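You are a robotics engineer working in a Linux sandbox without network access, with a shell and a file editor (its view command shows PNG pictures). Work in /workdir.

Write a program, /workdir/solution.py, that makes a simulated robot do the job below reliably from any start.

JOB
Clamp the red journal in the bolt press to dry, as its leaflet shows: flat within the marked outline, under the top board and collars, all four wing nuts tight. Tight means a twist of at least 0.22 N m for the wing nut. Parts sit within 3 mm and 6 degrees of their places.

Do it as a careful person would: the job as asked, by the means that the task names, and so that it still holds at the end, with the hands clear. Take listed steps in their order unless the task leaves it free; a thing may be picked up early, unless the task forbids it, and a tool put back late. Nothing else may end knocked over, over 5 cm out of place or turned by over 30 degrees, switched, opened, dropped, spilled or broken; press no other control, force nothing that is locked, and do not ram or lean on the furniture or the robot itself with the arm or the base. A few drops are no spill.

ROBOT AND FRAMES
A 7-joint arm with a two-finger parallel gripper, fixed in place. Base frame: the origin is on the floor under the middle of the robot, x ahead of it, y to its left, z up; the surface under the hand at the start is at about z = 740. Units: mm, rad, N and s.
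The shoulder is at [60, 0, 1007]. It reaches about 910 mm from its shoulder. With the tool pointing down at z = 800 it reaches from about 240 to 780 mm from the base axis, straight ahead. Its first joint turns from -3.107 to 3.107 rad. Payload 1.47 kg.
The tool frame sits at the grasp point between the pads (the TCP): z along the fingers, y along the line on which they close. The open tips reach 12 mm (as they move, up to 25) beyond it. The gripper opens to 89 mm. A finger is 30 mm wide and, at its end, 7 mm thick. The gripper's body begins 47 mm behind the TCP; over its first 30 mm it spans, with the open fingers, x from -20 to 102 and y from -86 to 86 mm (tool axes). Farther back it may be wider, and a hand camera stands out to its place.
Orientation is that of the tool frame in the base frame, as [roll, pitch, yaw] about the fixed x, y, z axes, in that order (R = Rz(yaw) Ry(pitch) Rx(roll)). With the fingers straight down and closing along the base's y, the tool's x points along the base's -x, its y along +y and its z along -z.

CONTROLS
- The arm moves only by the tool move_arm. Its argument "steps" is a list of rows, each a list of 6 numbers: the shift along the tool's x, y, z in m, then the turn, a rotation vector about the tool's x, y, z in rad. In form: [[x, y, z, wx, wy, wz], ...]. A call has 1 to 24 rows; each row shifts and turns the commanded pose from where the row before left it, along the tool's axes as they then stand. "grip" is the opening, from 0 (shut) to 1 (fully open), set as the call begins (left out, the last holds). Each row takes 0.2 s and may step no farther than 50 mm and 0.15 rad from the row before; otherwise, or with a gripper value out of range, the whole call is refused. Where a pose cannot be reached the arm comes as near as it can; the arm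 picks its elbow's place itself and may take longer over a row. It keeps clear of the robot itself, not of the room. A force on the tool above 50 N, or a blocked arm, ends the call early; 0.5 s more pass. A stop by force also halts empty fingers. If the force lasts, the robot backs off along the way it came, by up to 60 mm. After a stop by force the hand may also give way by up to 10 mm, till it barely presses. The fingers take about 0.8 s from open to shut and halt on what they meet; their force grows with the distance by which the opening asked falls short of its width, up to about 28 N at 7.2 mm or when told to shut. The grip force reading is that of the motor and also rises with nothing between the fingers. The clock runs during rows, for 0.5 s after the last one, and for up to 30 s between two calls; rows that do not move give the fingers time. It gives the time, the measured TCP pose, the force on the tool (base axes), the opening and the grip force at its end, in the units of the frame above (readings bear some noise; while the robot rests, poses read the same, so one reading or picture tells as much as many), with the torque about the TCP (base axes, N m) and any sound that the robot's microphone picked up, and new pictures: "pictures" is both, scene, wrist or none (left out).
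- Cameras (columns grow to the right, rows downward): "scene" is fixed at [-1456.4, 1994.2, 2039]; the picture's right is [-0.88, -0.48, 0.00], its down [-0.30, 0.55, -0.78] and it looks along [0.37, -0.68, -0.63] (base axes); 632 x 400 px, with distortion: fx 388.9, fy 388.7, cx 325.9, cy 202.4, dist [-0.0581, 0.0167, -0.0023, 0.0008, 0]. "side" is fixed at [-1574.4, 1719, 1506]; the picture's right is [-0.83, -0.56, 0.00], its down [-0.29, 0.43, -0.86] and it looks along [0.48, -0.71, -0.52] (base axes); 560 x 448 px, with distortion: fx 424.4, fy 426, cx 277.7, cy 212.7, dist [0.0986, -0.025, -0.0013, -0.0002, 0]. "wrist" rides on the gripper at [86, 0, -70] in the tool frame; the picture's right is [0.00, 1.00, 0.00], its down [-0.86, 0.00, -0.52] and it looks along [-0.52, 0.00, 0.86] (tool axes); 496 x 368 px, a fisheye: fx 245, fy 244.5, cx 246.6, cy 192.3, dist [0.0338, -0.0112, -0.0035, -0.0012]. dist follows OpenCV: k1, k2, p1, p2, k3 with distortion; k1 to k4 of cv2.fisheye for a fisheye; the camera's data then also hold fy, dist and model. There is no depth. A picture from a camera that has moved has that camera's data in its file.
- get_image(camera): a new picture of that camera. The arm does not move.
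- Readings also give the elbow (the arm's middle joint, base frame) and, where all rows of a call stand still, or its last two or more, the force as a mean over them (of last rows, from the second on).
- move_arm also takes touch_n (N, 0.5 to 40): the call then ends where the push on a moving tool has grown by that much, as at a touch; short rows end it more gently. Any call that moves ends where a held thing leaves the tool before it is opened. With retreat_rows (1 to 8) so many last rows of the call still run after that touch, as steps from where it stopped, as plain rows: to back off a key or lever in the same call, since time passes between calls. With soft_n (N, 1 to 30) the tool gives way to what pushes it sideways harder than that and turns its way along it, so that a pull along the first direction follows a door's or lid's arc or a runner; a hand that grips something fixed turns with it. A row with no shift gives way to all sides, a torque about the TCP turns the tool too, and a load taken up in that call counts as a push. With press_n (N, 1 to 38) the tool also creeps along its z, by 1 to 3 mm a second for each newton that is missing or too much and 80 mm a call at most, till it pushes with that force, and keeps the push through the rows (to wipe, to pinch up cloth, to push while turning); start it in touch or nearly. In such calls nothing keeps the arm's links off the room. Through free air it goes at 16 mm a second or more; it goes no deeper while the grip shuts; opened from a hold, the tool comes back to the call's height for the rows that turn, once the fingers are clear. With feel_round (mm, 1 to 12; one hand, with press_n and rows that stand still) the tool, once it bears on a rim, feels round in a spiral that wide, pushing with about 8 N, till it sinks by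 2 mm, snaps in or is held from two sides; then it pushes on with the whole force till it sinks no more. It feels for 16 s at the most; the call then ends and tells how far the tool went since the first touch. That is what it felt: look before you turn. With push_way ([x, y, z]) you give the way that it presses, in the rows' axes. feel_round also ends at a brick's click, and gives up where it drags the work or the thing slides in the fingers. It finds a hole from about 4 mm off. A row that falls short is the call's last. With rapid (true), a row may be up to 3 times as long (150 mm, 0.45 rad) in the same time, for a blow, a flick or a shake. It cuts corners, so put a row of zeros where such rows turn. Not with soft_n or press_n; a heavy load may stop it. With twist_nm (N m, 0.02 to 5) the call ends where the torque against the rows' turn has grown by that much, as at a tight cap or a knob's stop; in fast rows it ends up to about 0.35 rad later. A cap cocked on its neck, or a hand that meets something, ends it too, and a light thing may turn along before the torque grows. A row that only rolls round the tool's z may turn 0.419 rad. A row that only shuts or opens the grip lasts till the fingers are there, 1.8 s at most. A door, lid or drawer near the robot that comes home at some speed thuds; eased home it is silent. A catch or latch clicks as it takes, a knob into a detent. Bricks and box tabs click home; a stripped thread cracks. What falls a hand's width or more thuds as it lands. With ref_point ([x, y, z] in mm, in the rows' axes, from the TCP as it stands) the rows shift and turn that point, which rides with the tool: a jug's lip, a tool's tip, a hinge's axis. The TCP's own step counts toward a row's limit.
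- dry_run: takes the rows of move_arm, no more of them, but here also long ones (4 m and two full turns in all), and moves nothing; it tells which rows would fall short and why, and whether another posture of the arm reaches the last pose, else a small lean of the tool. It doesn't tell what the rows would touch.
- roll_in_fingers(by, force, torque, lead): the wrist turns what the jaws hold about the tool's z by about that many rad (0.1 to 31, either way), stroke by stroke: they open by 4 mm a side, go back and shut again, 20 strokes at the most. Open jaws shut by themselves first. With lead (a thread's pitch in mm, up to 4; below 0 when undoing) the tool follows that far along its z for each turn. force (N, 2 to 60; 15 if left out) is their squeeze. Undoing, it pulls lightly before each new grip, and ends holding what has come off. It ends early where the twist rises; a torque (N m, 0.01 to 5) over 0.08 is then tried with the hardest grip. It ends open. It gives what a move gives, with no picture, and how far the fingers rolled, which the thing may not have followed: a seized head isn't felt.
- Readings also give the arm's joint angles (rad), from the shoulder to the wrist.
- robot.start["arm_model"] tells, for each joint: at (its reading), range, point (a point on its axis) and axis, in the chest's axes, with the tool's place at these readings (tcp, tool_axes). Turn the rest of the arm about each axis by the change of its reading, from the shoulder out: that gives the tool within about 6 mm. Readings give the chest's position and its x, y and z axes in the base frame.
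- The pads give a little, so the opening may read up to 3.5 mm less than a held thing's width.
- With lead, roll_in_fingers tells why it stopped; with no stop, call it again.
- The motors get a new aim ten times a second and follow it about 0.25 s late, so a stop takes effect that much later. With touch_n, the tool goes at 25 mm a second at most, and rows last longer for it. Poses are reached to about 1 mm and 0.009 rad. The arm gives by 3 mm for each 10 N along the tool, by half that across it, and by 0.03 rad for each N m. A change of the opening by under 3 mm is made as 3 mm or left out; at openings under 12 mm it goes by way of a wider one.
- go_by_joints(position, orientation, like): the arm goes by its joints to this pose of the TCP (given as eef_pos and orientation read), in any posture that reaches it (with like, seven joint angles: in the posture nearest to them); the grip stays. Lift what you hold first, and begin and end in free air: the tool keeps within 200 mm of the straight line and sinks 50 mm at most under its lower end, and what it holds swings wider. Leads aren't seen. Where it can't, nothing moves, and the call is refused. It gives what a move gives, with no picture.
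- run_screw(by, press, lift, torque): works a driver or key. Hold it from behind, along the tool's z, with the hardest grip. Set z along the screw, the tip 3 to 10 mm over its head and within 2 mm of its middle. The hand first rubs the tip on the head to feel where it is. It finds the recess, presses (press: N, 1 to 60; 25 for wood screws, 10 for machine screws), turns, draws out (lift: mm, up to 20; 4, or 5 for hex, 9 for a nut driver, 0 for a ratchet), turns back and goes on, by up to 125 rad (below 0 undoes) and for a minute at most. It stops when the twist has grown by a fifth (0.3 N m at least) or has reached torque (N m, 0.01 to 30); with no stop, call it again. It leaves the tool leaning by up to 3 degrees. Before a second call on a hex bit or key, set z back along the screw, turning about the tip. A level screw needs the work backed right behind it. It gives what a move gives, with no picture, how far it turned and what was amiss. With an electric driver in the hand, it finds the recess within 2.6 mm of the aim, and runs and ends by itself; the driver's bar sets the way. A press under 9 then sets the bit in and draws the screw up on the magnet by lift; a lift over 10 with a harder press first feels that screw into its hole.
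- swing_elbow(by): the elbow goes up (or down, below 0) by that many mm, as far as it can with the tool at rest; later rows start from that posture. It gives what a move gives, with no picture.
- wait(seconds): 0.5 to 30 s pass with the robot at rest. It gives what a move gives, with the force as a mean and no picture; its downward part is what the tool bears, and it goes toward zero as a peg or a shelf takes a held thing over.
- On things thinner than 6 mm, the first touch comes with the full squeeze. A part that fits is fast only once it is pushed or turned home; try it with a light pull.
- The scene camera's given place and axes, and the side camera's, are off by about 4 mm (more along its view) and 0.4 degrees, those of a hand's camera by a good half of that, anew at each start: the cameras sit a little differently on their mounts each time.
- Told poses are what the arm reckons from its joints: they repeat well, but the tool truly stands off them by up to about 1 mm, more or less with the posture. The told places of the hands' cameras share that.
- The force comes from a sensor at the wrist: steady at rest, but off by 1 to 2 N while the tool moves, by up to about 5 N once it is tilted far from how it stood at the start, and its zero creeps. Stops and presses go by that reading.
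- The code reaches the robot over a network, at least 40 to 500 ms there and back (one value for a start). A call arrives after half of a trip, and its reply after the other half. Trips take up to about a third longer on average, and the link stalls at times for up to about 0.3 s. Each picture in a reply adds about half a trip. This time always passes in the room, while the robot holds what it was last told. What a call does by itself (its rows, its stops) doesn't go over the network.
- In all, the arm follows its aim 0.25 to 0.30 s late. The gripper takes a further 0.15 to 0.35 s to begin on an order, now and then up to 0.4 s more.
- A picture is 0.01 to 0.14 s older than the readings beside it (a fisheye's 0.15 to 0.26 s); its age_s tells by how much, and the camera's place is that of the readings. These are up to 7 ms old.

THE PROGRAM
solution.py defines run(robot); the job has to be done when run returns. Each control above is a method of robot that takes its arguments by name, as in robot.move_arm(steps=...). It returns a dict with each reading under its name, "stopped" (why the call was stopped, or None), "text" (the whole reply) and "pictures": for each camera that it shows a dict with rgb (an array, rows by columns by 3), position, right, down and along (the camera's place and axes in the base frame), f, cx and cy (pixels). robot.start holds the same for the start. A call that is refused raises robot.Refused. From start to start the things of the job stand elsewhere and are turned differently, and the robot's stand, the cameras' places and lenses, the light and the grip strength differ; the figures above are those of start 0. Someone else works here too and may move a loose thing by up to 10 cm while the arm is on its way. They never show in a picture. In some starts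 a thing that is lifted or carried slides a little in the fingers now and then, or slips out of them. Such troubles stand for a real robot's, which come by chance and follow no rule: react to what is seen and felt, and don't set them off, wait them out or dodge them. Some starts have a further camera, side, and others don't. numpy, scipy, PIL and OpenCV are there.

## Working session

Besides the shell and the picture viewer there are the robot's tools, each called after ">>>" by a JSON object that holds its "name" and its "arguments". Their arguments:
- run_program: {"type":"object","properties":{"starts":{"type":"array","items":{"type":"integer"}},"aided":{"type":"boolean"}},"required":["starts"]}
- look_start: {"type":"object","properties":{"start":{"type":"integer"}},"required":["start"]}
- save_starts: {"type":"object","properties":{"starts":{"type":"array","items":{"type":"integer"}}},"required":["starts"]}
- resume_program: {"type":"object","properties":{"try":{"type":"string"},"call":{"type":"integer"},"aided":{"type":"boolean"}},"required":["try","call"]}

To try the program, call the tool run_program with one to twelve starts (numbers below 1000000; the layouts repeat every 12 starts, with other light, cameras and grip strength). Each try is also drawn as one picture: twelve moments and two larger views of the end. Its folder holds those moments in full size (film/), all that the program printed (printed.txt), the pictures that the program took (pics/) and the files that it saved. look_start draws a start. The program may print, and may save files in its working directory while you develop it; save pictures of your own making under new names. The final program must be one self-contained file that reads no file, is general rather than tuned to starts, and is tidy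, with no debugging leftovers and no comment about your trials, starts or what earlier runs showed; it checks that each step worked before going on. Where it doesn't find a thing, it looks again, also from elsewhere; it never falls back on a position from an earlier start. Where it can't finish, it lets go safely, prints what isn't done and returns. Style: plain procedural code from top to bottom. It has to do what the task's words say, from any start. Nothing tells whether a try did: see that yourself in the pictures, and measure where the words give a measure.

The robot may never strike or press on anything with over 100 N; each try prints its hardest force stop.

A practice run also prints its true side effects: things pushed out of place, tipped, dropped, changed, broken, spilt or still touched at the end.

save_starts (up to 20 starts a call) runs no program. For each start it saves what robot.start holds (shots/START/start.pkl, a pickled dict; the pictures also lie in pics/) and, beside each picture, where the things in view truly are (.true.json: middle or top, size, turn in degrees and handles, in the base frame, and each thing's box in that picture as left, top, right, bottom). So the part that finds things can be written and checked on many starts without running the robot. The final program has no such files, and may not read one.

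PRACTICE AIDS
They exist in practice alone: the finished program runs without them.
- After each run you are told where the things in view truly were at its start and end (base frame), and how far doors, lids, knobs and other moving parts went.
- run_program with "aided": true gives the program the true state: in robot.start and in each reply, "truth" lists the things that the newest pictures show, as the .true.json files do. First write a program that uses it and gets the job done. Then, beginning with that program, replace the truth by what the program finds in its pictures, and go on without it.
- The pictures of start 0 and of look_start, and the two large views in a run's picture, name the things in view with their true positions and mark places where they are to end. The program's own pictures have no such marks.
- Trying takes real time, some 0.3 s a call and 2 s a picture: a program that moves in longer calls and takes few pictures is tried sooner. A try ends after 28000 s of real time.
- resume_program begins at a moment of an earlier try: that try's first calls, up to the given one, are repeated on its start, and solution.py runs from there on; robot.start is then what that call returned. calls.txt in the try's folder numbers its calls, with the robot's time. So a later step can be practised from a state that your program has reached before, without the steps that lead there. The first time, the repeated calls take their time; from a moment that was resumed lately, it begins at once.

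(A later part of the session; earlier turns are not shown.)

```bash
cd /workdir; cat src/h_job.py src/x_run.py
```

```text
# ---------------------------------------------------------------- the journal

def plan_journal(journal):
    edge = apply(journal.pose, (0, 0, JOURNAL[1]))
    options = [grasp(0, edge, edge[2] - 20, heading(journal.pose) + flip, 0, 24) for flip in (0, np.pi)]
    tool, joints, _ = choose(options, [50], 70)
    return SimpleNamespace(tool=tool, joints=joints, widths=(20, 27), opening=50)


def refit_journal(journal, view):
    T, score = locate(view, EDGE_MARKS, journal.pose, 30, 0.3)
    if score < 0.7:
        raise Setback("the journal isn't where it was")
    journal.pose = S.rest = T


def lay_journal():
    """Sets the journal's spine on the far line of the outline, and lets its front edge down on a finger."""
    pick_up(loose('journal')[0], plan_journal, refit_journal, 70)
    options = []
    for side, flip, slope in product((0, np.pi), (0, np.pi), (0.66, 0.78, 0.56)):
        near = S.press @ level(0, 0, 0, side)
        spine = near @ pose((0, 2 - JOURNAL[1] / 2, 0), (slope - np.pi / 2, 0, 0))
        tool = spine @ level(0, -JOURNAL[2] / 2, 0, flip) @ inverse(S.held.grip)
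        fingertip = apply(tool, (0, -32 * np.sign(tool[2, 1]), tip_length(50)))
        low = shifted(tool, apply(near, (0, JOURNAL[1] / 2 - 6, 3)) - fingertip)
        options.append((4 * abs(slope - 0.66), low, tool, near[:3, 1]))
    low, joints, tool, outward = choose(options, [50], 70)
    travel(raised(tool, 70), joints)
    look()
    if feel_to(raised(tool, 20)) or not feel_to(raised(tool, -12), step=1.5, force=3):
        raise Setback("the journal didn't meet the base where it should")
    open_to(50)
    S.journal_in = True
    feel_to(low, step=3, force=8)
    move_to(shifted(S.tool, 32 * outward), step=3)
    move_to(raised(S.tool, 60))
    map_obstacles()


def push_journal(spot, normal, proud, beyond):
    """Pushes a side of the journal that stands proud back to its line, or beyond, with the shut fingers' edges."""
    line = apply(S.press, spot + FINGER[0][0] * normal + (14 + tip_length(0)) * UP)
    way = S.press[:3, :3] @ normal
    yaw = np.arctan2(way[1], way[0])
    S.journal_in = False
    map_obstacles()
    S.journal_in = True
    start, joints = choose([(0, tool_pose(line + (proud + 5) * way, yaw + turn)) for turn in (0, np.pi)], [0], 70)
    map_obstacles()
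    travel(raised(start, 70), joints)
    move_to(raised(start, 24))
    if not feel_to(start):
        feel_to(shifted(start, -(proud + 5 + beyond) * way), step=1.5, force=6)
        move_to(shifted(S.tool, 4 * way))
    move_to(raised(S.tool, 70))


def square_journal():
    """Nudges the journal till it lies evenly within the outline."""
    open_to(0)
    half_x, half_y = JOURNAL[0] / 2, JOURNAL[1] / 2
    sides = [(np.array([x, side * half_y, 0]), np.array([0, side, 0])) for side in (1, -1) for x in (-42, 42)]
    sides += [(np.array([side * half_x, 0, 0]), np.array([side, 0, 0])) for side in (1, -1)]
    corners, beyond, pushed = box(JOURNAL), np.full(len(sides), 0.3), None
    for nudge in range(12):
        journal, score = locate(measure_press(), COVER_MARKS, S.press, 50, 0.6)
        if score < 1.3:
            raise Setback("the journal doesn't lie flat on the base")
        off = inverse(S.press) @ journal
        if np.abs(apply(off, corners) - corners).max() < 1.2 + 0.06 * nudge:
            return
        proud = [(apply(off, spot) - spot) @ normal for spot, normal in sides]
        if pushed is not None:
            beyond[pushed] += np.clip(0.8 * proud[pushed], -1, 1.5)
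        pushed = int(np.argmax(proud))
        spot, normal = sides[pushed]
        if pushed < 4 and proud[pushed ^ 1] > 0.6 * proud[pushed]:
            spot = spot * (0, 1, 0)
        push_journal(spot, normal, proud[pushed] + 15 * abs(off[1, 0]), beyond[pushed])
    raise Setback("the journal won't stay within the outline")


# ---------------------------------------------------------------- board and collars

def slip_over_bolts(tool, depth):
    """Lowers the held thing from over the bolts' tips, where tool has it, by depth; tells whether it went on."""
    settle_at(raised(tool, 7))
    feel_to(raised(S.tool, -7 - depth - 3), step=2)
    for _ in range(2):
        if tool[2, 3] - S.tool[2, 3] < depth - 2:
            send([STILL] * 3, press_n=8, feel_round=4, push_way=(-S.tool[2, :3]).tolist())
    return tool[2, 3] - S.tool[2, 3] > 0.6 * depth


def plan_board(board):
    middle = apply(board.pose, (0, 0, BOARD[2] + 20))
    options = [grasp(2 * abs(tilt), middle, middle[2] - 16, heading(board.pose) + flip, tilt, 20)
               for flip in (0, np.pi) for tilt in (0, 0.2, 0.4, 0.6, -0.2)]
    tool, joints, _ = choose(options, [20, 44], 90)
    return SimpleNamespace(tool=tool, joints=joints, widths=(16, 23), opening=44)


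def refit_board(board, view):
    rough, score = scan([view], BOARD_MARKS, board.pose, 30, 0.3)
    board.pose, holes = locate(view, HOLE_MARKS, rough, 6, 0.05)
    if score < 2 or holes < 0.2:
        raise Setback("the top board isn't where it was")


def put_board_on():
    pick_up(loose('board')[0], plan_board, refit_board, 90)
    places = [S.press @ level(0, 0, BOLT_LENGTH, flip) for flip in (0, np.pi)]
    tool, joints, place = choose([(0, place @ inverse(S.held.grip), place) for place in places], [20, 44], 30)
    travel(raised(tool, 30), joints)
    for _ in range(2):
        refit_held(HOLE_MARKS, (1, 1, 2, 0, 0, 0.01))
        if slip_over_bolts(place @ inverse(S.held.grip), BOLT_LENGTH - JOURNAL[2]):
            S.board_on = True
            let_go()
            return
        move_to(raised(tool, 30))
    raise Setback("the top board didn't go over the bolts")


def bolt_tip(bolt):
    return apply(S.press, BOLTS[bolt] + BOLT_LENGTH * UP)


def check_bolt(bolt):
    """Makes sure that a bolt stands where it stood and bears what it bore; gives how far off it looks."""
    view, before = look(), (bolt in S.collars, bolt in S.nuts)
    press, overlap = fit_solids(view, 'metal' if bolt in S.nuts else 'grey', fittings([bolt]), S.press, 0)
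    inspect_bolt(view, bolt)
    if overlap < 0.45 or apart(press, S.press) > 7 or before != (bolt in S.collars, bolt in S.nuts):
        raise Setback("the bolt isn't as it was")
    return (press - S.press)[:3, 3]


def mount(bolt, yaws, openings, depth):
    """Lowers the held part over a bolt by depth; gives the point on the bolt's axis that it was aimed at."""
    def over(place, yaw):
        tool = tool_pose((0, 0, 0), yaw)
        return shifted(tool, place - (tool @ S.held.grip)[:3, 3])

    tool, joints = choose([(0, over(bolt_tip(bolt), yaw)) for yaw in yaws], openings, 40)
    for trust in (0.5, 1, 0):
        travel(raised(tool, 40), joints)
        aim = bolt_tip(bolt) + trust * check_bolt(bolt)
        if slip_over_bolts(over(aim, heading(tool)), depth):
            return aim
        move_to(raised(S.tool, 30))
    raise Setback(f"the {S.held.kind} didn't go over its bolt")


def put_collar_on(bolt):
    take_part('collar')
    mount(bolt, azimuth(bolt_tip(bolt)) + np.arange(-2, 2.1, 0.5), [24, 40], BOLT_LENGTH - BOARD_TOP)
    S.collars.add(bolt)
    let_go()
    map_obstacles()


# ---------------------------------------------------------------- wing nuts

def roll(angle, step, **options):
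    count = int(abs(angle) / step) + 1
    return send([[0, 0, 0, 0, 0, angle / count]] * count, **options)


def twist():
    """The torque that resists a clockwise turn."""
    return S.reply['torque'][2]


def stroke_start(bolt):
    """The yaw from which the wrist makes half a turn clockwise most easily."""
    return azimuth(bolt_tip(bolt)) + np.pi / 2


def pinch_nut(bolt):
    """Shuts the fingers on the wings of a nut that is on its bolt.

    Gives the angle that a stroke from here may have, and the torque read with the fingers still open.
    """
    nut, start = S.nuts[bolt], stroke_start(bolt)
    angle = 0.6 + (heading(S.press) + nut.yaw - start - 0.6) % np.pi
    place = apply(S.press, BOLTS[bolt] + nut.offset + (nut.height + PINCH_HEIGHT + tip_length(4)) * UP)
    tool = tool_pose(place, start - np.pi + angle)
    open_to(52)
    if apart(tool, S.tool) > 5 or S.tool[2, 3] > tool[2, 3] + 5:
        if S.tool[2, 3] < tool[2, 3] + 30:
            move_to(raised(S.tool, 45))
        travel(raised(tool, 45), choose([(0, tool)], [], 45)[1])
        felt = nut.yaw
        check_bolt(bolt)
        if abs(wrap(nut.yaw - felt, np.pi)) > 0.4:
            raise Setback("the nut's wings don't stand as they stood")
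        nut.yaw = felt
        if feel_to(tool, step=5) and S.tool[2, 3] > tool[2, 3] + 3:
            raise Setback('the fingers met something on their way down to the nut')
    else:
        roll(wrap(heading(S.tool) - start + np.pi / 2) + np.pi / 2 - angle, 0.41)
    settle_at(tool)
    zero = twist()
    if not 2 < shut() < 8:
        raise Setback("the fingers didn't close on the nut's wings")
    return angle, zero


def start_nut(bolt):
    """Sets a nut on its bolt, unless one sits there, and turns it till the thread holds it against a pull."""
    if bolt in S.nuts:
        angle, axis = pinch_nut(bolt)[0], S.tool[:3, 3]
        del S.nuts[bolt]
        hold('nut', pose((0, 0, PINCH_HEIGHT + tip_length(4)), (np.pi, 0, 0)), 22, S.joints)
    else:
        take_part('nut')
        angle, axis = np.pi, mount(bolt, [stroke_start(bolt)], [4], NUT_SINKS)
    roll(angle, 0.145, press_n=5, ref_point=[*apply(inverse(S.tool), axis)[:2], 0])
    seated = S.tool
    if not feel_to(raised(seated, 5), step=1):
        raise Setback("the nut didn't take the thread")
    move_to(seated)
    nut = S.nuts[bolt] = new_nut((seated @ S.held.grip)[2, 3] - S.press[2, 3])
    nut.yaw, nut.started = heading(seated) - heading(S.press), True
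    nut.offset = (apply(inverse(S.press), axis) - BOLTS[bolt]) * (1, 1, 0)
    open_to(52)
    map_obstacles()


def turn_nut(bolt, step):
    """One stroke of about half a turn, or till the nut is tight; gives the angle that it turned."""
    angle, zero = pinch_nut(bolt)
    nut, before = S.nuts[bolt], S.tool
    if nut.tight or roll(angle, step, twist_nm=0.2):
        for _ in range(10):
            if twist() - zero > TWIST:
                break
            send([[0, 0, 0, 0, 0, 0.022], STILL])
    turned = (heading(before) - heading(S.tool) + 1) % (2 * np.pi) - 1
    nut.yaw, nut.height = heading(S.tool) - heading(S.press), nut.height - PITCH * turned / (2 * np.pi)
    nut.tight = twist() - zero > TWIST
    if turned > 2.5:
        axis = apply(inverse(S.press), (before + S.tool)[:3, 3] / 2) - BOLTS[bolt]
        nut.offset += 0.7 * (axis - nut.offset) * (1, 1, 0)
    return turned


def run_nut_down(bolt):
    """Turns a nut down till it is just clear of its collar, so that it can't tilt the board."""
    nut = S.nuts[bolt]
    for _ in range(20):
        if nut.height < COLLAR_TOP + 2 or nut.tight:
            break
        turn_nut(bolt, 0.2)
    if nut.height > COLLAR_TOP + 3:
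        raise Setback("the nut doesn't run down its bolt")


def tighten_nuts():
    """Goes round the nuts crosswise, a stroke for each, till none of them gives any more."""
    firm = 0
    for stroke in range(80):
        turned, nut = turn_nut(stroke % 4, 0.04), S.nuts[stroke % 4]
        firm = firm + 1 if nut.tight and turned < 0.1 else 0
        if firm == 4:
            return
        if nut.height < COLLAR_TOP - 4:
            break
    raise Setback("a nut doesn't come tight")


# ---------------------------------------------------------------- the job

def begin(robot):
    vars(S).clear()
    vars(S).update(robot=robot, held=None, camera_fix=np.eye(4), calibrated=False, surveys=0, tried=[], table=TABLE,
                   press=np.eye(4), journal_in=False, board_on=False, collars=set(), nuts={})
    note(robot.start)
    learn_arm(robot.start)
    S.lens = apply(inverse(S.tool), robot.start['pictures']['wrist']['position'])
    S.heights = np.full((len(MAP_X), len(MAP_Y)), S.table + 115, np.float32)


def free_hand():
    """Puts down or lets go of whatever is in the fingers, and lifts the hand clear."""
    if S.held:
        move_to(raised(S.tool, 30))
        if S.held.kind in MIDDLES:
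            put_aside()
        else:
            set_down(S.held.origin, S.held.joints)
    else:
        if S.opening > 2 and S.reply['gripper_force'] > 10:
            open_to(min(S.opening + 16, 89))
        move_to(raised(S.tool, 45))


def check_press():
    """Measures the press anew, and makes sure that it still bears all its collars."""
    free_hand()
    open_to(0)
    measure_press()
    if len(S.collars) < 4:
        raise Setback('a collar is missing')


def work():
    """Does what is left of the job, in the leaflet's order."""
    take_stock()
    if not S.calibrated:
        measure_bench()
    if not S.journal_in:
        lay_journal()
    if not S.board_on:
        square_journal()
        put_board_on()
        take_stock()
    for bolt in range(4):
        if bolt not in S.collars:
            put_collar_on(bolt)
    for bolt in range(4):
        if bolt not in S.nuts or not S.nuts[bolt].started:
            check_press()
            start_nut(bolt)
        run_nut_down(bolt)
    tighten_nuts()
    check_press()
    if len(S.nuts) < 4:
        raise Setback('a nut is missing')


def left_to_do():
    steps = [('laying the journal in the press', S.journal_in), ('putting the top board on', S.board_on),
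             ('putting on all collars', len(S.collars) == 4), ('putting on all wing nuts', len(S.nuts) == 4),
             ('tightening the wing nuts', False)]
    return [step for step, done in steps if not done]


def run(robot):
    begin(robot)
    least_left, fruitless = np.inf, 0
    while fruitless < 8:
        try:
            if S.surveys:
                free_hand()
            work()
            print('The journal is clamped and all four wing nuts are tight.')
            return
        except (Setback, robot.Refused) as setback:
            print(f'Setback: {setback}.')
        left = 10 - S.journal_in - S.board_on - len(S.collars) - len(S.nuts)
        least_left, fruitless = (left, 0) if left < least_left else (least_left, fruitless + 1)
    try:
        free_hand()
    except (Setback, robot.Refused):
        print('The hand could not be moved clear.')
    print('Not done:', '; '.join(left_to_do()) + '.')
```

```bash
cd /workdir; cat src/b_arm.py src/e_move.py
```

```text
# ---------------------------------------------------------------- the arm's joints

def learn_arm(start):
    model = start['arm_model']
    chest, tool = pose(start['chest position']), pose(model['tcp'])
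    chest[:3, :3], tool[:3, :3] = np.transpose(start['chest axes']), np.transpose(model['tool_axes'])
    axes = np.array(model['axis']) @ chest[:3, :3].T
    axes /= np.linalg.norm(axes, axis=1)[:, None]
    low, high = np.transpose(model['range'])
    S.arm = SimpleNamespace(at=np.array(model['at']), low=low + 0.12, high=high - 0.12, axes=axes,
                            points=apply(chest, model['point']), tool=chest @ tool)


def forward(joints):
    """The tool's pose, and a point on each joint's axis and that axis."""
    T, points, axes = np.eye(4), np.empty((7, 3)), np.empty((7, 3))
    for i, turn in enumerate(joints - S.arm.at):
        points[i], axes[i] = apply(T, S.arm.points[i]), T[:3, :3] @ S.arm.axes[i]
        T[:3, :3] = T[:3, :3] @ cv2.Rodrigues(S.arm.axes[i] * turn)[0]
        T[:3, 3] = points[i] - T[:3, :3] @ S.arm.points[i]
    return T @ S.arm.tool, points, axes


def solve(target, joints):
    """Joint angles for a pose, found from the given ones, with the elbow kept up; or None."""
    joints = np.array(joints, float)
    for step in range(50):
        T, points, axes = forward(joints)
        miss = np.r_[(target - T)[:3, 3] / 300, T[:3, :3] @ turn_between(T, target)]
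        J = np.vstack([np.cross(axes, T[:3, 3] - points).T / 300, axes.T])
        back = J.T @ np.linalg.inv(J @ J.T + 1e-3 * np.eye(6))
        elbow_up = -0.3 * joints * np.eye(7)[2] * (step < 30)
        change = back @ (miss - J @ elbow_up) + elbow_up
        joints += change / max(1, np.abs(change).max() / 0.4)
        joints[:6] = np.clip(joints, S.arm.low, S.arm.high)[:6]
        if np.abs(np.r_[miss, change]).max() < 2e-3:
            break
    return joints if np.abs(miss).max() < 3e-3 else None


def postures(target):
    """The ways of reaching a pose, as (awkwardness, joint angles), the easiest first."""
    shoulder, elbow, wrist = S.arm.points[1::2]
    near, far = apply(inverse(S.arm.tool), wrist), apply(inverse(target), shoulder)
    stretch = np.hypot(far[2] - near[2], np.hypot(*far[:2]) - np.hypot(*near[:2]))
    if stretch > np.linalg.norm(elbow - shoulder) + np.linalg.norm(wrist - elbow):
        return []
    found = []
    for forearm, bend in ((0, 1.1), (1.5, 1.1), (-1.5, 1.1), (0, -0.6), (2.7, 1), (-2.7, 1)):
        q = solve(target, [azimuth(target[:3, 3]), 0.2, 0, 1.9, forearm, bend, 0])
        if q is None:
            continue
        q[6] = wrap(q[6])
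        if S.arm.low[6] < q[6] < S.arm.high[6]:
            strain = (2 * abs(q[2]) + 3 * max(0, q[3] - 2.7, 1.0 - q[3]) + 0.3 * abs(q[4]) + 0.5 * (q[5] < 0.2)
                      + max(0, abs(q[6]) - 2.2))
            found.append((strain + 0.12 * np.abs(q - S.joints).sum(), q))
    return sorted(found, key=lambda posture: posture[0])


def link_points(joints):
    """Points round the underside of the forearm and the wrist."""
    points = forward(joints)[1]
    spine = np.r_[np.linspace(points[3], points[5], 7), np.linspace(points[5], points[6], 4)]
    return (spine[:, None] + np.r_[circle(56, -10, 12), circle(36, -44, 8), [[0, 0, -56]]]).reshape(-1, 3)


# ---------------------------------------------------------------- keeping clear

def press_solids():
    solids = [box((*BOARD[:2], BASE_HEIGHT), -BASE_HEIGHT)] + [cylinder(4, 0, BOLT_LENGTH, x, y) for x, y, _ in BOLTS]
    if S.journal_in:
        solids.append(box(JOURNAL))
    if S.board_on:
        solids += [box(BOARD, JOURNAL[2]), box(HANDLE, BOARD_TOP)]
    solids += [cylinder(COLLAR_RADIUS, 0, COLLAR_TOP, *BOLTS[i, :2]) for i in S.collars]
    solids += [cylinder(21, 0, BOLT_LENGTH + 16, *BOLTS[i, :2]) for i in S.nuts]
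    return [apply(S.press, solid) for solid in solids]


def paint(heights, solid, value):
    cells = np.int32(np.round((solid[:, [1, 0]] - (MAP_Y[0], MAP_X[0])) / CELL))
    cv2.fillConvexPoly(heights, cv2.convexHull(cells), value)


def map_obstacles(without=None, margin=6):
    """The height of everything on the table but the thing that is being handled, with a margin round the clutter."""
    solids = press_solids() + [apply(S.rest, box((120, 70, 32)))]
    for thing in S.loose:
        if thing is not without:
            solids += [apply(thing.pose, solid) for solid in SHAPES[thing.kind]]
    heights = np.full((len(MAP_X), len(MAP_Y)), S.table, np.float32)
    for solid in sorted(solids, key=lambda solid: solid[:, 2].max()):
        paint(heights, solid, solid[:, 2].max())
    clutter = (cv2.dilate if margin > 0 else cv2.erode)(S.clutter, disc(abs(margin) // CELL))
    S.heights = np.maximum(cv2.dilate(heights, np.ones((3, 3))), S.table + clutter)


def clearance(points):
    i = np.clip(np.int32((points[:, 0] - MAP_X[0]) / CELL + 0.5), 0, len(MAP_X) - 1)
    j = np.clip(np.int32((points[:, 1] - MAP_Y[0]) / CELL + 0.5), 0, len(MAP_Y) - 1)
    return (points[:, 2] - S.heights[i, j]).min()


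def choose(options, openings, rise=50):
    """The cheapest of the (cost, tool pose, ...) options that is clear and in reach, also from above."""
    found = []
    for cost, tool, *details in sorted(options, key=lambda option: option[0]):
        if any(clearance(apply(tool, hand_points(width))) < 0.5 for width in openings):
            continue
        for strain, joints in postures(tool):
            above = solve(raised(tool, rise), joints)
            if above is not None and clearance(link_points(joints)) > 5:
                found.append((cost + strain, (tool, above, *details)))
                break
        if len(found) == 15 or found and cost > min(total for total, _ in found):
            break
    if not found:
        raise Setback('no clear way to reach it')
    return min(found, key=lambda option: option[0])[1]


# ---------------------------------------------------------------- moving

def note(reply):
    S.reply = reply
    S.tool = pose(reply['eef_pos'], Rotation.from_euler('xyz', reply['orientation']).as_rotvec())
    S.joints, S.opening = np.array(reply['joint angles']), reply['gripper_width']
    if S.held and S.opening < S.held.width - 2.5:
        kind, S.held = S.held.kind, None
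        raise Setback(f'the {kind} slipped out of the fingers')
    return reply['stopped']


def send(rows, **options):
    """Runs the rows; tells why they were stopped, if so."""
    for first in range(0, len(rows), 24):
        stopped = note(S.robot.move_arm(steps=rows[first:first + 24], **options))
        if stopped:
            return stopped
    return None


def rows_to(target, step):
    shift, turn = (target - S.tool)[:3, 3], turn_between(S.tool, target)
    count = int(max(np.linalg.norm(shift) / step, np.linalg.norm(turn) / 0.13)) + 1
    return [np.r_[blend(S.tool, target, i / count)[:3, :3].T @ shift / count / 1000, turn / count].tolist()
            for i in range(count)]


def move_to(target, step=35):
    if send(rows_to(target, step)):
        raise Setback('the hand met something')


def settle_at(target):
    """Moves to a pose and takes up what the arm falls short of it."""
    for _ in range(2):
        send(rows_to(target, 25) + [STILL])
        if np.abs(target - S.tool)[:3, 3].max() < 0.45 and np.linalg.norm(turn_between(S.tool, target)) < 0.008:
            break


def feel_to(target, step=4, force=4):
    """Moves gently to a pose; tells whether a touch ended the move before it."""
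    for _ in range(4):
        before = S.tool
        if not send(rows_to(target, step), touch_n=force):
            return False
        if np.linalg.norm((S.tool - before)[:3, 3]) < 1.2:
            break
    return True


def open_to(opening):
    S.held = None
    send([STILL], grip=opening / 89)


def shut():
    """Shuts the fingers; gives the width at which they come to rest."""
    send([STILL], grip=0.0)
    for _ in range(3):
        if S.reply['gripper_force'] > 15:
            break
        send([STILL])
    return S.opening


def moving_points():
    points = hand_points(round(S.opening))
    return np.r_[points, S.held.points] if S.held else points


def line_clearance(A, B):
    return min(clearance(apply(blend(A, B, share), moving_points())) for share in np.linspace(0.2, 0.8, 7))


def swing_clearance(first, last):
    return min(min(clearance(apply(forward(q)[0], moving_points())) - 15, clearance(link_points(q)) + 5)
               for q in np.linspace(first, last, 16))


def lifts(tool, joints):
    """Poses over this one from which the arm can swing, the best first; as (pose, joint angles, room on the way)."""
    rise = max(0, S.table + SWING_HEIGHT - apply(tool, moving_points())[:, 2].min())
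    found = []
    for share, pull in ((1, 0), (1, 50), (1, 100), (1, 170), (0.6, 100), (0.3, 50), (0, 0)):
        over = shifted(tool, share * rise * UP - pull * toward(azimuth(tool[:3, 3])))
        q = solve(over, joints) if share else joints
        if q is not None and (np.hypot(*over[:2, 3]) > 350 or not pull):
            found.append((over, q, line_clearance(tool, over)))
    return found


def plan_route(target, joints):
    """Where to lift to, the postures to swing through, and where to come down from."""
    home = solve(tool_pose((450, 0, S.table + 330), 0), [0, -0.3, 0, 2.1, 0, 1.3, 0])
    routes = []
    for via, (start, first, up), (end, last, down) in product(([], [home]), lifts(S.tool, S.joints), lifts(target, joints)):
        stops = [first, *via, last]
        routes.append((min(up, down, *map(swing_clearance, stops, stops[1:])), start, stops[1:], end))
        if routes[-1][0] > 3:
            break
    return max(routes, key=lambda route: route[0])[1:]


def go_by_joints(target, **posture):
    orientation = Rotation.from_matrix(target[:3, :3]).as_euler('xyz').tolist()
    try:
        reply = S.robot.go_by_joints(position=target[:3, 3].tolist(), orientation=orientation, **posture)
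    except S.robot.Refused:
        return False
    if note(reply):
        raise Setback('the arm met something')
    return True


def swing_to(joints, splits=3):
    """Goes to a posture, in shorter stages if need be; tells whether there was a way."""
    if go_by_joints(forward(joints)[0], like=joints.tolist()):
        return True
    return splits > 0 and swing_to((S.joints + joints) / 2, splits - 1) and swing_to(joints, splits - 1)


def travel(target, joints):
    """Goes to a pose in free air: straight if it is close by, else up, over by the joints, and down."""
    if np.abs(joints - S.joints).max() < 0.45 and line_clearance(S.tool, target) > 15:
        return move_to(target)
    start, stops, end = plan_route(target, joints)
    if np.abs(start - S.tool).max() > 3:
        move_to(start)
    if not (all(swing_to(stop) for stop in stops) or go_by_joints(end)):
        raise Setback('no way there')
    if np.abs(target - S.tool).max() > 1:
        move_to(target)


# ---------------------------------------------------------------- looking

def look():
    send([STILL], pictures='wrist')
    return make_view(S.reply['pictures']['wrist'], S.tool, S.opening)


def camera_at(place, yaw, tilt):
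    return tool_pose(place, yaw, tilt) @ pose(-S.lens)


def look_from(poses):
    travel(*choose([(0.2 * rank, tool) for rank, tool in enumerate(poses)], [round(S.opening)], 0))
    return look()


def look_down_on(place, distance=220, yaws=None):
    """A picture of a place from as nearly straight above as the arm can get."""
    yaws = azimuth(place) + np.array([0, 0.8, -0.8]) if yaws is None else yaws
    return look_from([camera_at(place + distance * (np.cos(lean) * UP - np.sin(lean) * toward(yaw)), yaw, lean + 0.25)
                      for lean in (-0.2, 0.1, 0.4, 0.7) for yaw in yaws])
```

```bash
cd /workdir; cat src/c_see.py src/d_map.py
```

```text
# ---------------------------------------------------------------- pictures

def blur(image, sigma):
    return cv2.GaussianBlur(image, (0, 0), sigma)


def ramp(image, zero, one):
    return np.clip((image - zero) / (one - zero), 0, 1)


def disc(radius):
    return cv2.getStructuringElement(cv2.MORPH_ELLIPSE, (2 * radius + 1, 2 * radius + 1))


def colour_maps(rgb):
    """How much each pixel looks like each material, judged against the wood around it."""
    r, g, b = cv2.split(np.log(blur(rgb.astype(np.float32), 0.6) + 8))
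    tone = np.dstack([(r + g) / 2, r - g, g - b])
    wood = ((tone > (4, 0.12, 0.2)) & (tone < (6, 0.6, 0.8))).all(2)
    shade, warm, yellow = cv2.split(tone - np.float32(np.median(tone[wood], 0) if wood.any() else (5, 0.25, 0.38)))
    timber = ramp(np.abs(warm + yellow), 0.3, 0.2) * ramp(np.abs(warm - yellow), 0.16, 0.1) * ramp(shade, -0.9, -0.6)
    light = shade - blur(shade * timber, 18) / (blur(timber, 18) + 0.02)
    mat = ramp(warm, -0.27, -0.35) * ramp(light, 0.2, 0.1)
    grey = ramp(warm + yellow, -0.1, -0.34) * ramp(warm, 0.0, -0.06) * (1 - mat)
    gold = ramp(yellow, 0.08, 0.5)
    brass = np.maximum(gold, ramp(light + np.maximum(-warm, 0), 0.25, 0.6))
    groove = cv2.morphologyEx(light, cv2.MORPH_BLACKHAT, disc(4))
    return dict(grey=grey, black=grey * ramp(light, -0.2, -0.45), white=grey * ramp(light, -0.35, -0.15),
                gold=gold, brass=brass, metal=np.maximum(grey, brass),
                bench=np.maximum(timber, mat), dark=ramp(light, -0.25, -0.9), red=ramp(warm - yellow, 0.1, 0.35),
                line=ramp(groove, 0.04, 0.4) * blur(timber, 2))


def project(view, points):
    camera = view.camera @ S.camera_fix
    c = (np.asarray(points, float) - camera[:3, 3]) @ camera[:3, :3]
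    radius = np.hypot(c[..., 0], c[..., 1]) + 1e-9
    angle = np.minimum(np.arctan2(radius, c[..., 2]), 1.5)
    bent = angle * np.polyval([*view.dist[::-1], 1], angle ** 2)
    return c[..., :2] * (bent / radius)[..., None] * view.focal + view.middle


def silhouette(view, solids, corner=(0, 0), size=None, zoom=1):
    """The picture of some convex solids, each given by its corners."""
    mask = np.zeros(view.seen.shape if size is None else size[::-1] * zoom, np.uint8)
    for solid in solids:
        hull = cv2.convexHull(np.float32((project(view, solid) - corner + 0.5) * zoom - 0.5))
        cv2.fillConvexPoly(mask, np.int32(np.round(hull * 16)), 1, shift=4)
    return mask


def make_view(picture, tool, opening):
    camera = np.eye(4)
    camera[:3] = np.transpose([picture[key] for key in ('right', 'down', 'along', 'position')])
    view = SimpleNamespace(camera=camera, dist=picture['dist'][:4], middle=np.array([picture['cx'], picture['cy']]),
                           focal=np.array([picture['f'], picture['fy']]), seen=np.ones(picture['rgb'].shape[:2]))
    rows, columns = np.indices(view.seen.shape)
    inside = np.hypot(columns - view.middle[0], rows - view.middle[1]) < 1.05 * view.focal[0]
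    above_body = rows < view.middle[1] + 0.57 * view.focal[1]
    fingers = cv2.dilate(silhouette(view, [apply(tool, block) for block in finger_blocks(opening)]), disc(2))
    view.seen = np.float32(inside & above_body & (fingers == 0))
    view.maps = colour_maps(picture['rgb'])
    return view


def sample(image, pixels):
    return cv2.remap(image, np.float32(pixels), None, cv2.INTER_LINEAR)


def plan_pixels(view, xs, ys, z):
    """Where the points of a level grid lie in a picture."""
    return project(view, np.stack(np.meshgrid(xs, ys, [z], indexing='ij'), -1)[:, :, 0])


# ---------------------------------------------------------------- fitting shapes to pictures

def climb(score, count):
    """The parameters near zero with the highest score, and that score."""
    best = np.zeros(count)
    for scale in (1, 0.4):
        simplex = best + scale * np.vstack([np.zeros(count), np.eye(count)])
        found = minimize(lambda x: -score(x), best, method='Nelder-Mead',
                         options=dict(initial_simplex=simplex, xatol=0.03, fatol=np.inf))
        best = found.x
    return best, -found.fun


def frame_points(half_x, half_y, z):
    return np.r_[lattice(np.linspace(5 - half_x, half_x - 5, 15), (-half_y, half_y), [z]),
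                 lattice((-half_x, half_x), np.linspace(5 - half_y, half_y - 5, 11), [z])]


def round_bolts(radius, z, count):
    return np.vstack([circle(radius, z, count, x, y) for x, y, _ in BOLTS])


# Marks are (colour map, points at one height, weight): where a thing shows that colour and where not.
OUTLINE_MARKS = [('line', frame_points(76, 55, 0), 1),
                 ('line', np.r_[frame_points(73, 52, 0), frame_points(79, 58, 0)], -1)]
BOLT_MARKS = [('grey', round_bolts(2, z, 4), 0.5) for z in (46, 60)] + [('grey', round_bolts(11, 56, 8), -1)]
HANDLE_MARKS = [('dark', frame_points(41, 6, 40), 1), ('red', frame_points(41, 6, 40), 1),
                ('dark', frame_points(56, 26, 30), -1), ('bench', frame_points(56, 26, 30), 1),
                ('bench', frame_points(80, 55, 16), 1)]
BOARD_MARKS = HANDLE_MARKS + [('line', round_bolts(2, 16, 4), 1), ('line', round_bolts(9, 16, 8), -1)]
HOLE_MARKS = [('dark', round_bolts(3.9, 16, 12), 1), ('dark', round_bolts(6.3, 16, 12), -1)]
STANDING_MARKS = [('red', lattice(np.linspace(-68, 68, 12), [0], [z]), 0.5) for z in (55, 80)] + [
    ('red', lattice(np.linspace(-68, 68, 12), (-11, 11), [104]), 1),
    ('red', lattice(np.linspace(-68, 68, 6), (-30, 30), [112]), -0.5),
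    ('red', lattice((-86, 86), (-11, 0, 11), [90]), -1)]
EDGE_MARKS = [('red', lattice(np.linspace(-72.5, 72.5, 24), (-10.5, 10.5), [106]), 1),
              ('red', lattice(np.linspace(-72, 72, 24), (-14, -6.5, 6.5, 14), [106]), -1),
              ('red', lattice((-72.5, 72.5), (-10.5, 10.5), [106]), 0.3),
              ('red', lattice((-75.5, 75.5), (-10.5, 10.5), [106]), -0.3)]
COVER_MARKS = [('red', frame_points(73, 52, 24), 1), ('red', frame_points(75, 54, 24), -1),
               ('red', frame_points(55, 35, 24), 1)]
COLLAR_MARKS = [('black', circle(8.5, COLLAR_TOP, 16), 1)]
HUB_MARKS = [('brass', circle(6.3, HUB_HEIGHT, 16), 1)]


def marks_score(views, marks, T):
    total = 0
    for view, (colour, points, weight) in product(views, marks):
        pixels = project(view, apply(T, points))[None]
        total += weight * np.mean(sample(view.maps[colour], pixels) * sample(view.seen, pixels))
    return total / len(views)


def scan(views, marks, guess, reach, swing=np.pi / 2):
    """Tries every level pose within reach and swing of the guess; gives the best and its score."""
    cell = 2.0 if reach > 30 else 1.0
    n, rim = int(reach / cell), int(135 / cell)
    offsets = np.arange(-n - rim, n + rim + 1) * cell
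    layers = []
    for colour, points, weight in marks:
        shown = cover = 0
        for view in views:
            pixels = plan_pixels(view, guess[0, 3] + offsets, guess[1, 3] + offsets, guess[2, 3] + points[0, 2])
            shown = shown + sample(view.maps[colour] * view.seen, pixels)
            cover = cover + sample(view.seen, pixels)
        layers.append(shown / np.maximum(cover, 1) * np.float32(weight / len(points)))
    best = (None, -np.inf)
    for yaw in heading(guess) + np.arange(-swing, swing + 1e-6, cell / 70):
        total = np.zeros((2 * n + 1, 2 * n + 1), np.float32)
        for layer, (_, points, _) in zip(layers, marks):
            for i, j, _ in np.int32(np.round(apply(level(0, 0, 0, yaw), points) / cell)) + rim:
                total += layer[i:i + 2 * n + 1, j:j + 2 * n + 1]
        i, j = np.unravel_index(total.argmax(), total.shape)
        if total[i, j] > best[1]:
            best = (level(*(guess[:3, 3] + [(i - n) * cell, (j - n) * cell, 0]), yaw), total[i, j])
    return best


def refine(views, marks, guess, steps=(1, 1, 0, 0, 0, 0.01)):
    """Fits a pose finely; steps has a size for each of its shifts and turns that is free to change."""
    free = np.diag(steps)[np.flatnonzero(steps)]

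    def moved(x):
        return guess @ pose(*np.split(x @ free, 2))

    x, score = climb(lambda x: marks_score(views, marks, moved(x)), len(free))
    return moved(x), score


def locate(view, marks, guess, reach=25, swing=0.25):
    return refine([view], marks, scan([view], marks, guess, reach, swing)[0])


def fit_solids(view, colour, solids, guess, turn_step):
    """Slides solids about until their silhouette covers the colour best; gives the pose and the overlap."""
    pixels = project(view, apply(guess, np.vstack(solids)))
    corner = np.floor(pixels.min(0)) - 14
    size = np.int32(np.ceil(pixels.max(0)) + 14 - corner)
    zoom = 3
    grid = np.float32(np.dstack(np.indices(size[::-1] * zoom)[::-1]) + 0.5) / zoom - 0.5 + corner
    seen = sample(view.seen, grid)
    shown = sample(view.maps[colour], grid) * seen
    gain = shown - seen / 2

    def moved(x):
        return level(*guess[:3, 3] + [2 * x[0], 2 * x[1], 0], turn_step * x[2:].sum()) @ shifted(guess, -guess[:3, 3])

    def drawn(x):
        return silhouette(view, [apply(moved(x), solid) for solid in solids], corner, size, zoom)

    def score(x):
        mask = drawn(x)
        return cv2.mean(gain, mask)[0] * cv2.countNonZero(mask)

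    x, _ = climb(score, 3 if turn_step else 2)
    mask = drawn(x)
    around = cv2.dilate(mask, disc(3 * zoom))
    overlap = (shown * mask).sum() / max(np.maximum(shown * around, mask * seen).sum(), mask.sum() / 2, 1)
    return moved(x), overlap


def calibrate(views, press):
    """Finds how the camera sits on its mount from views of the outline from all sides."""
    corners = box((152, 110, 0))
    pixels = []
    for view in views:
        rough, _ = scan([view], OUTLINE_MARKS, press, 14, 0.06)
        pixels.append(project(view, apply(refine([view], OUTLINE_MARKS, rough, (1, 1, 2, 0, 0, 0.01))[0], corners)))

    def misses(x):
        S.camera_fix = pose(x[:3], x[3:6] / 200)
        outline = apply(press @ level(x[6], x[7], 0, x[8] / 100), corners)
        return np.r_[np.ravel([project(view, outline) - seen for view, seen in zip(views, pixels)]), x[:6] / 10]

    x = least_squares(misses, np.zeros(9), loss='soft_l1', f_scale=0.4).x
    return press @ level(x[6], x[7], 0, x[8] / 100), np.median(np.abs(misses(x)))


# ---------------------------------------------------------------- loose parts and obstacles

def large_patches(mask, least):
    _, labels, stats, _ = cv2.connectedComponentsWithStats(np.uint8(mask), connectivity=4)
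    return np.float32((stats[labels, cv2.CC_STAT_AREA] >= least) & (labels > 0))


def map_clutter(views):
    """Heights of whatever else stands on the table: all that no view shows as bare table."""
    bare = paper = False
    for view in views:
        pixels = plan_pixels(view, MAP_X, MAP_Y, S.table)
        bench = cv2.morphologyEx(view.maps['bench'] * view.seen, cv2.MORPH_CLOSE, disc(1))
        bare = bare | (sample(large_patches(bench > 0.5, 9000), pixels) > 0.5)
        paper = paper | (sample(large_patches(view.maps['white'] * view.seen > 0.5, 1200), pixels) > 0.5)
    taken = cv2.morphologyEx(np.uint8(~bare), cv2.MORPH_OPEN, disc(9))
    # Leaflets stand at the back of the table, and lean back from their front edges.
    paper &= MAP_X[:, None] > 600
    leaflets = cv2.dilate(cv2.morphologyEx(np.uint8(paper), cv2.MORPH_CLOSE, disc(30)), disc(5)) & taken
    depth = cv2.dilate(np.float32(np.cumsum(leaflets, 0) * CELL), np.ones((1, 41)))
    slope = np.minimum(8 + LEAFLET_SLOPE * depth, LEAFLET_HEIGHT)
    return np.float32(taken * np.maximum(slope, CLUTTER_HEIGHT * (1 - leaflets)))


def spot_parts(view, surface, covered):
    """Patches in one view that may be collars or nuts on a level surface, as (kind, x, y)."""
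    pixels = plan_pixels(view, MAP_X, MAP_Y, surface + 8)
    seen = sample(view.seen * (1 - covered), pixels)
    plan = {colour: sample(view.maps[colour], pixels) * seen for colour in ('bench', 'black', 'brass', 'gold')}
    spots = []
    for kind, colour, core, longest in (('collar', 'black', 'black', 40), ('nut', 'brass', 'gold', 58)):
        patches = cv2.morphologyEx(np.uint8(plan[colour] > 0.4), cv2.MORPH_CLOSE, disc(2))
        count, labels, stats, middles = cv2.connectedComponentsWithStats(patches)
        for label in range(1, count):
            (_, _, width, height, area), (j, i) = stats[label], middles[label]
            if area * CELL ** 2 < 180 or max(width, height) * CELL > longest:
                continue
            around = sample(plan['bench'], circle(longest / 2 / CELL + 3, 0, 24, j, i)[None, :, :2])
            if around.mean() > 0.55 and plan[core][labels == label].mean() > 0.15:
                spots.append((kind, MAP_X[0] + i * CELL, MAP_Y[0] + j * CELL))
    return spots


def resting_poses(kind, place):
    """The ways in which a part can rest with its middle over a place, each turned all round."""
    ways = []
    for tip, roll in RESTING[kind]:
        T = pose(turn=(tip, 0, 0)) @ level(0, 0, -MIDDLES[kind], roll)
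        T = raised(T, -apply(T, np.vstack(SHAPES[kind]))[:, 2].min())
        ways.append([level(*place, yaw) @ T for yaw in np.arange(0, 2 * np.pi if tip else np.pi, np.pi / 8)])
    return ways


def is_upright(T):
    return T[2, 2] > 0.9


def fit_part(view, kind, place):
    """The pose of a part near a place, and how well it matches the picture."""
    colour = 'brass' if kind == 'nut' else 'grey'

    def lit(T):
        """Of a collar, only what faces up looks grey."""
        return NUT if kind == 'nut' else [COLLAR[0][apply(T, COLLAR[0])[:, 2] > place[2] + 11]]

    def rough(T):
        mask = silhouette(view, [apply(T, solid) for solid in lit(T)])
        return (cv2.mean(view.maps[colour], mask)[0] - 0.5) * cv2.countNonZero(mask)

    tried = [T for poses in resting_poses(kind, place) for T in sorted(poses, key=rough)[-2:]]
    fits = [fit_solids(view, colour, lit(T), T, 0 if kind == 'collar' and is_upright(T) else 0.15) for T in tried]
    return max(fits, key=lambda fit: fit[1])
```

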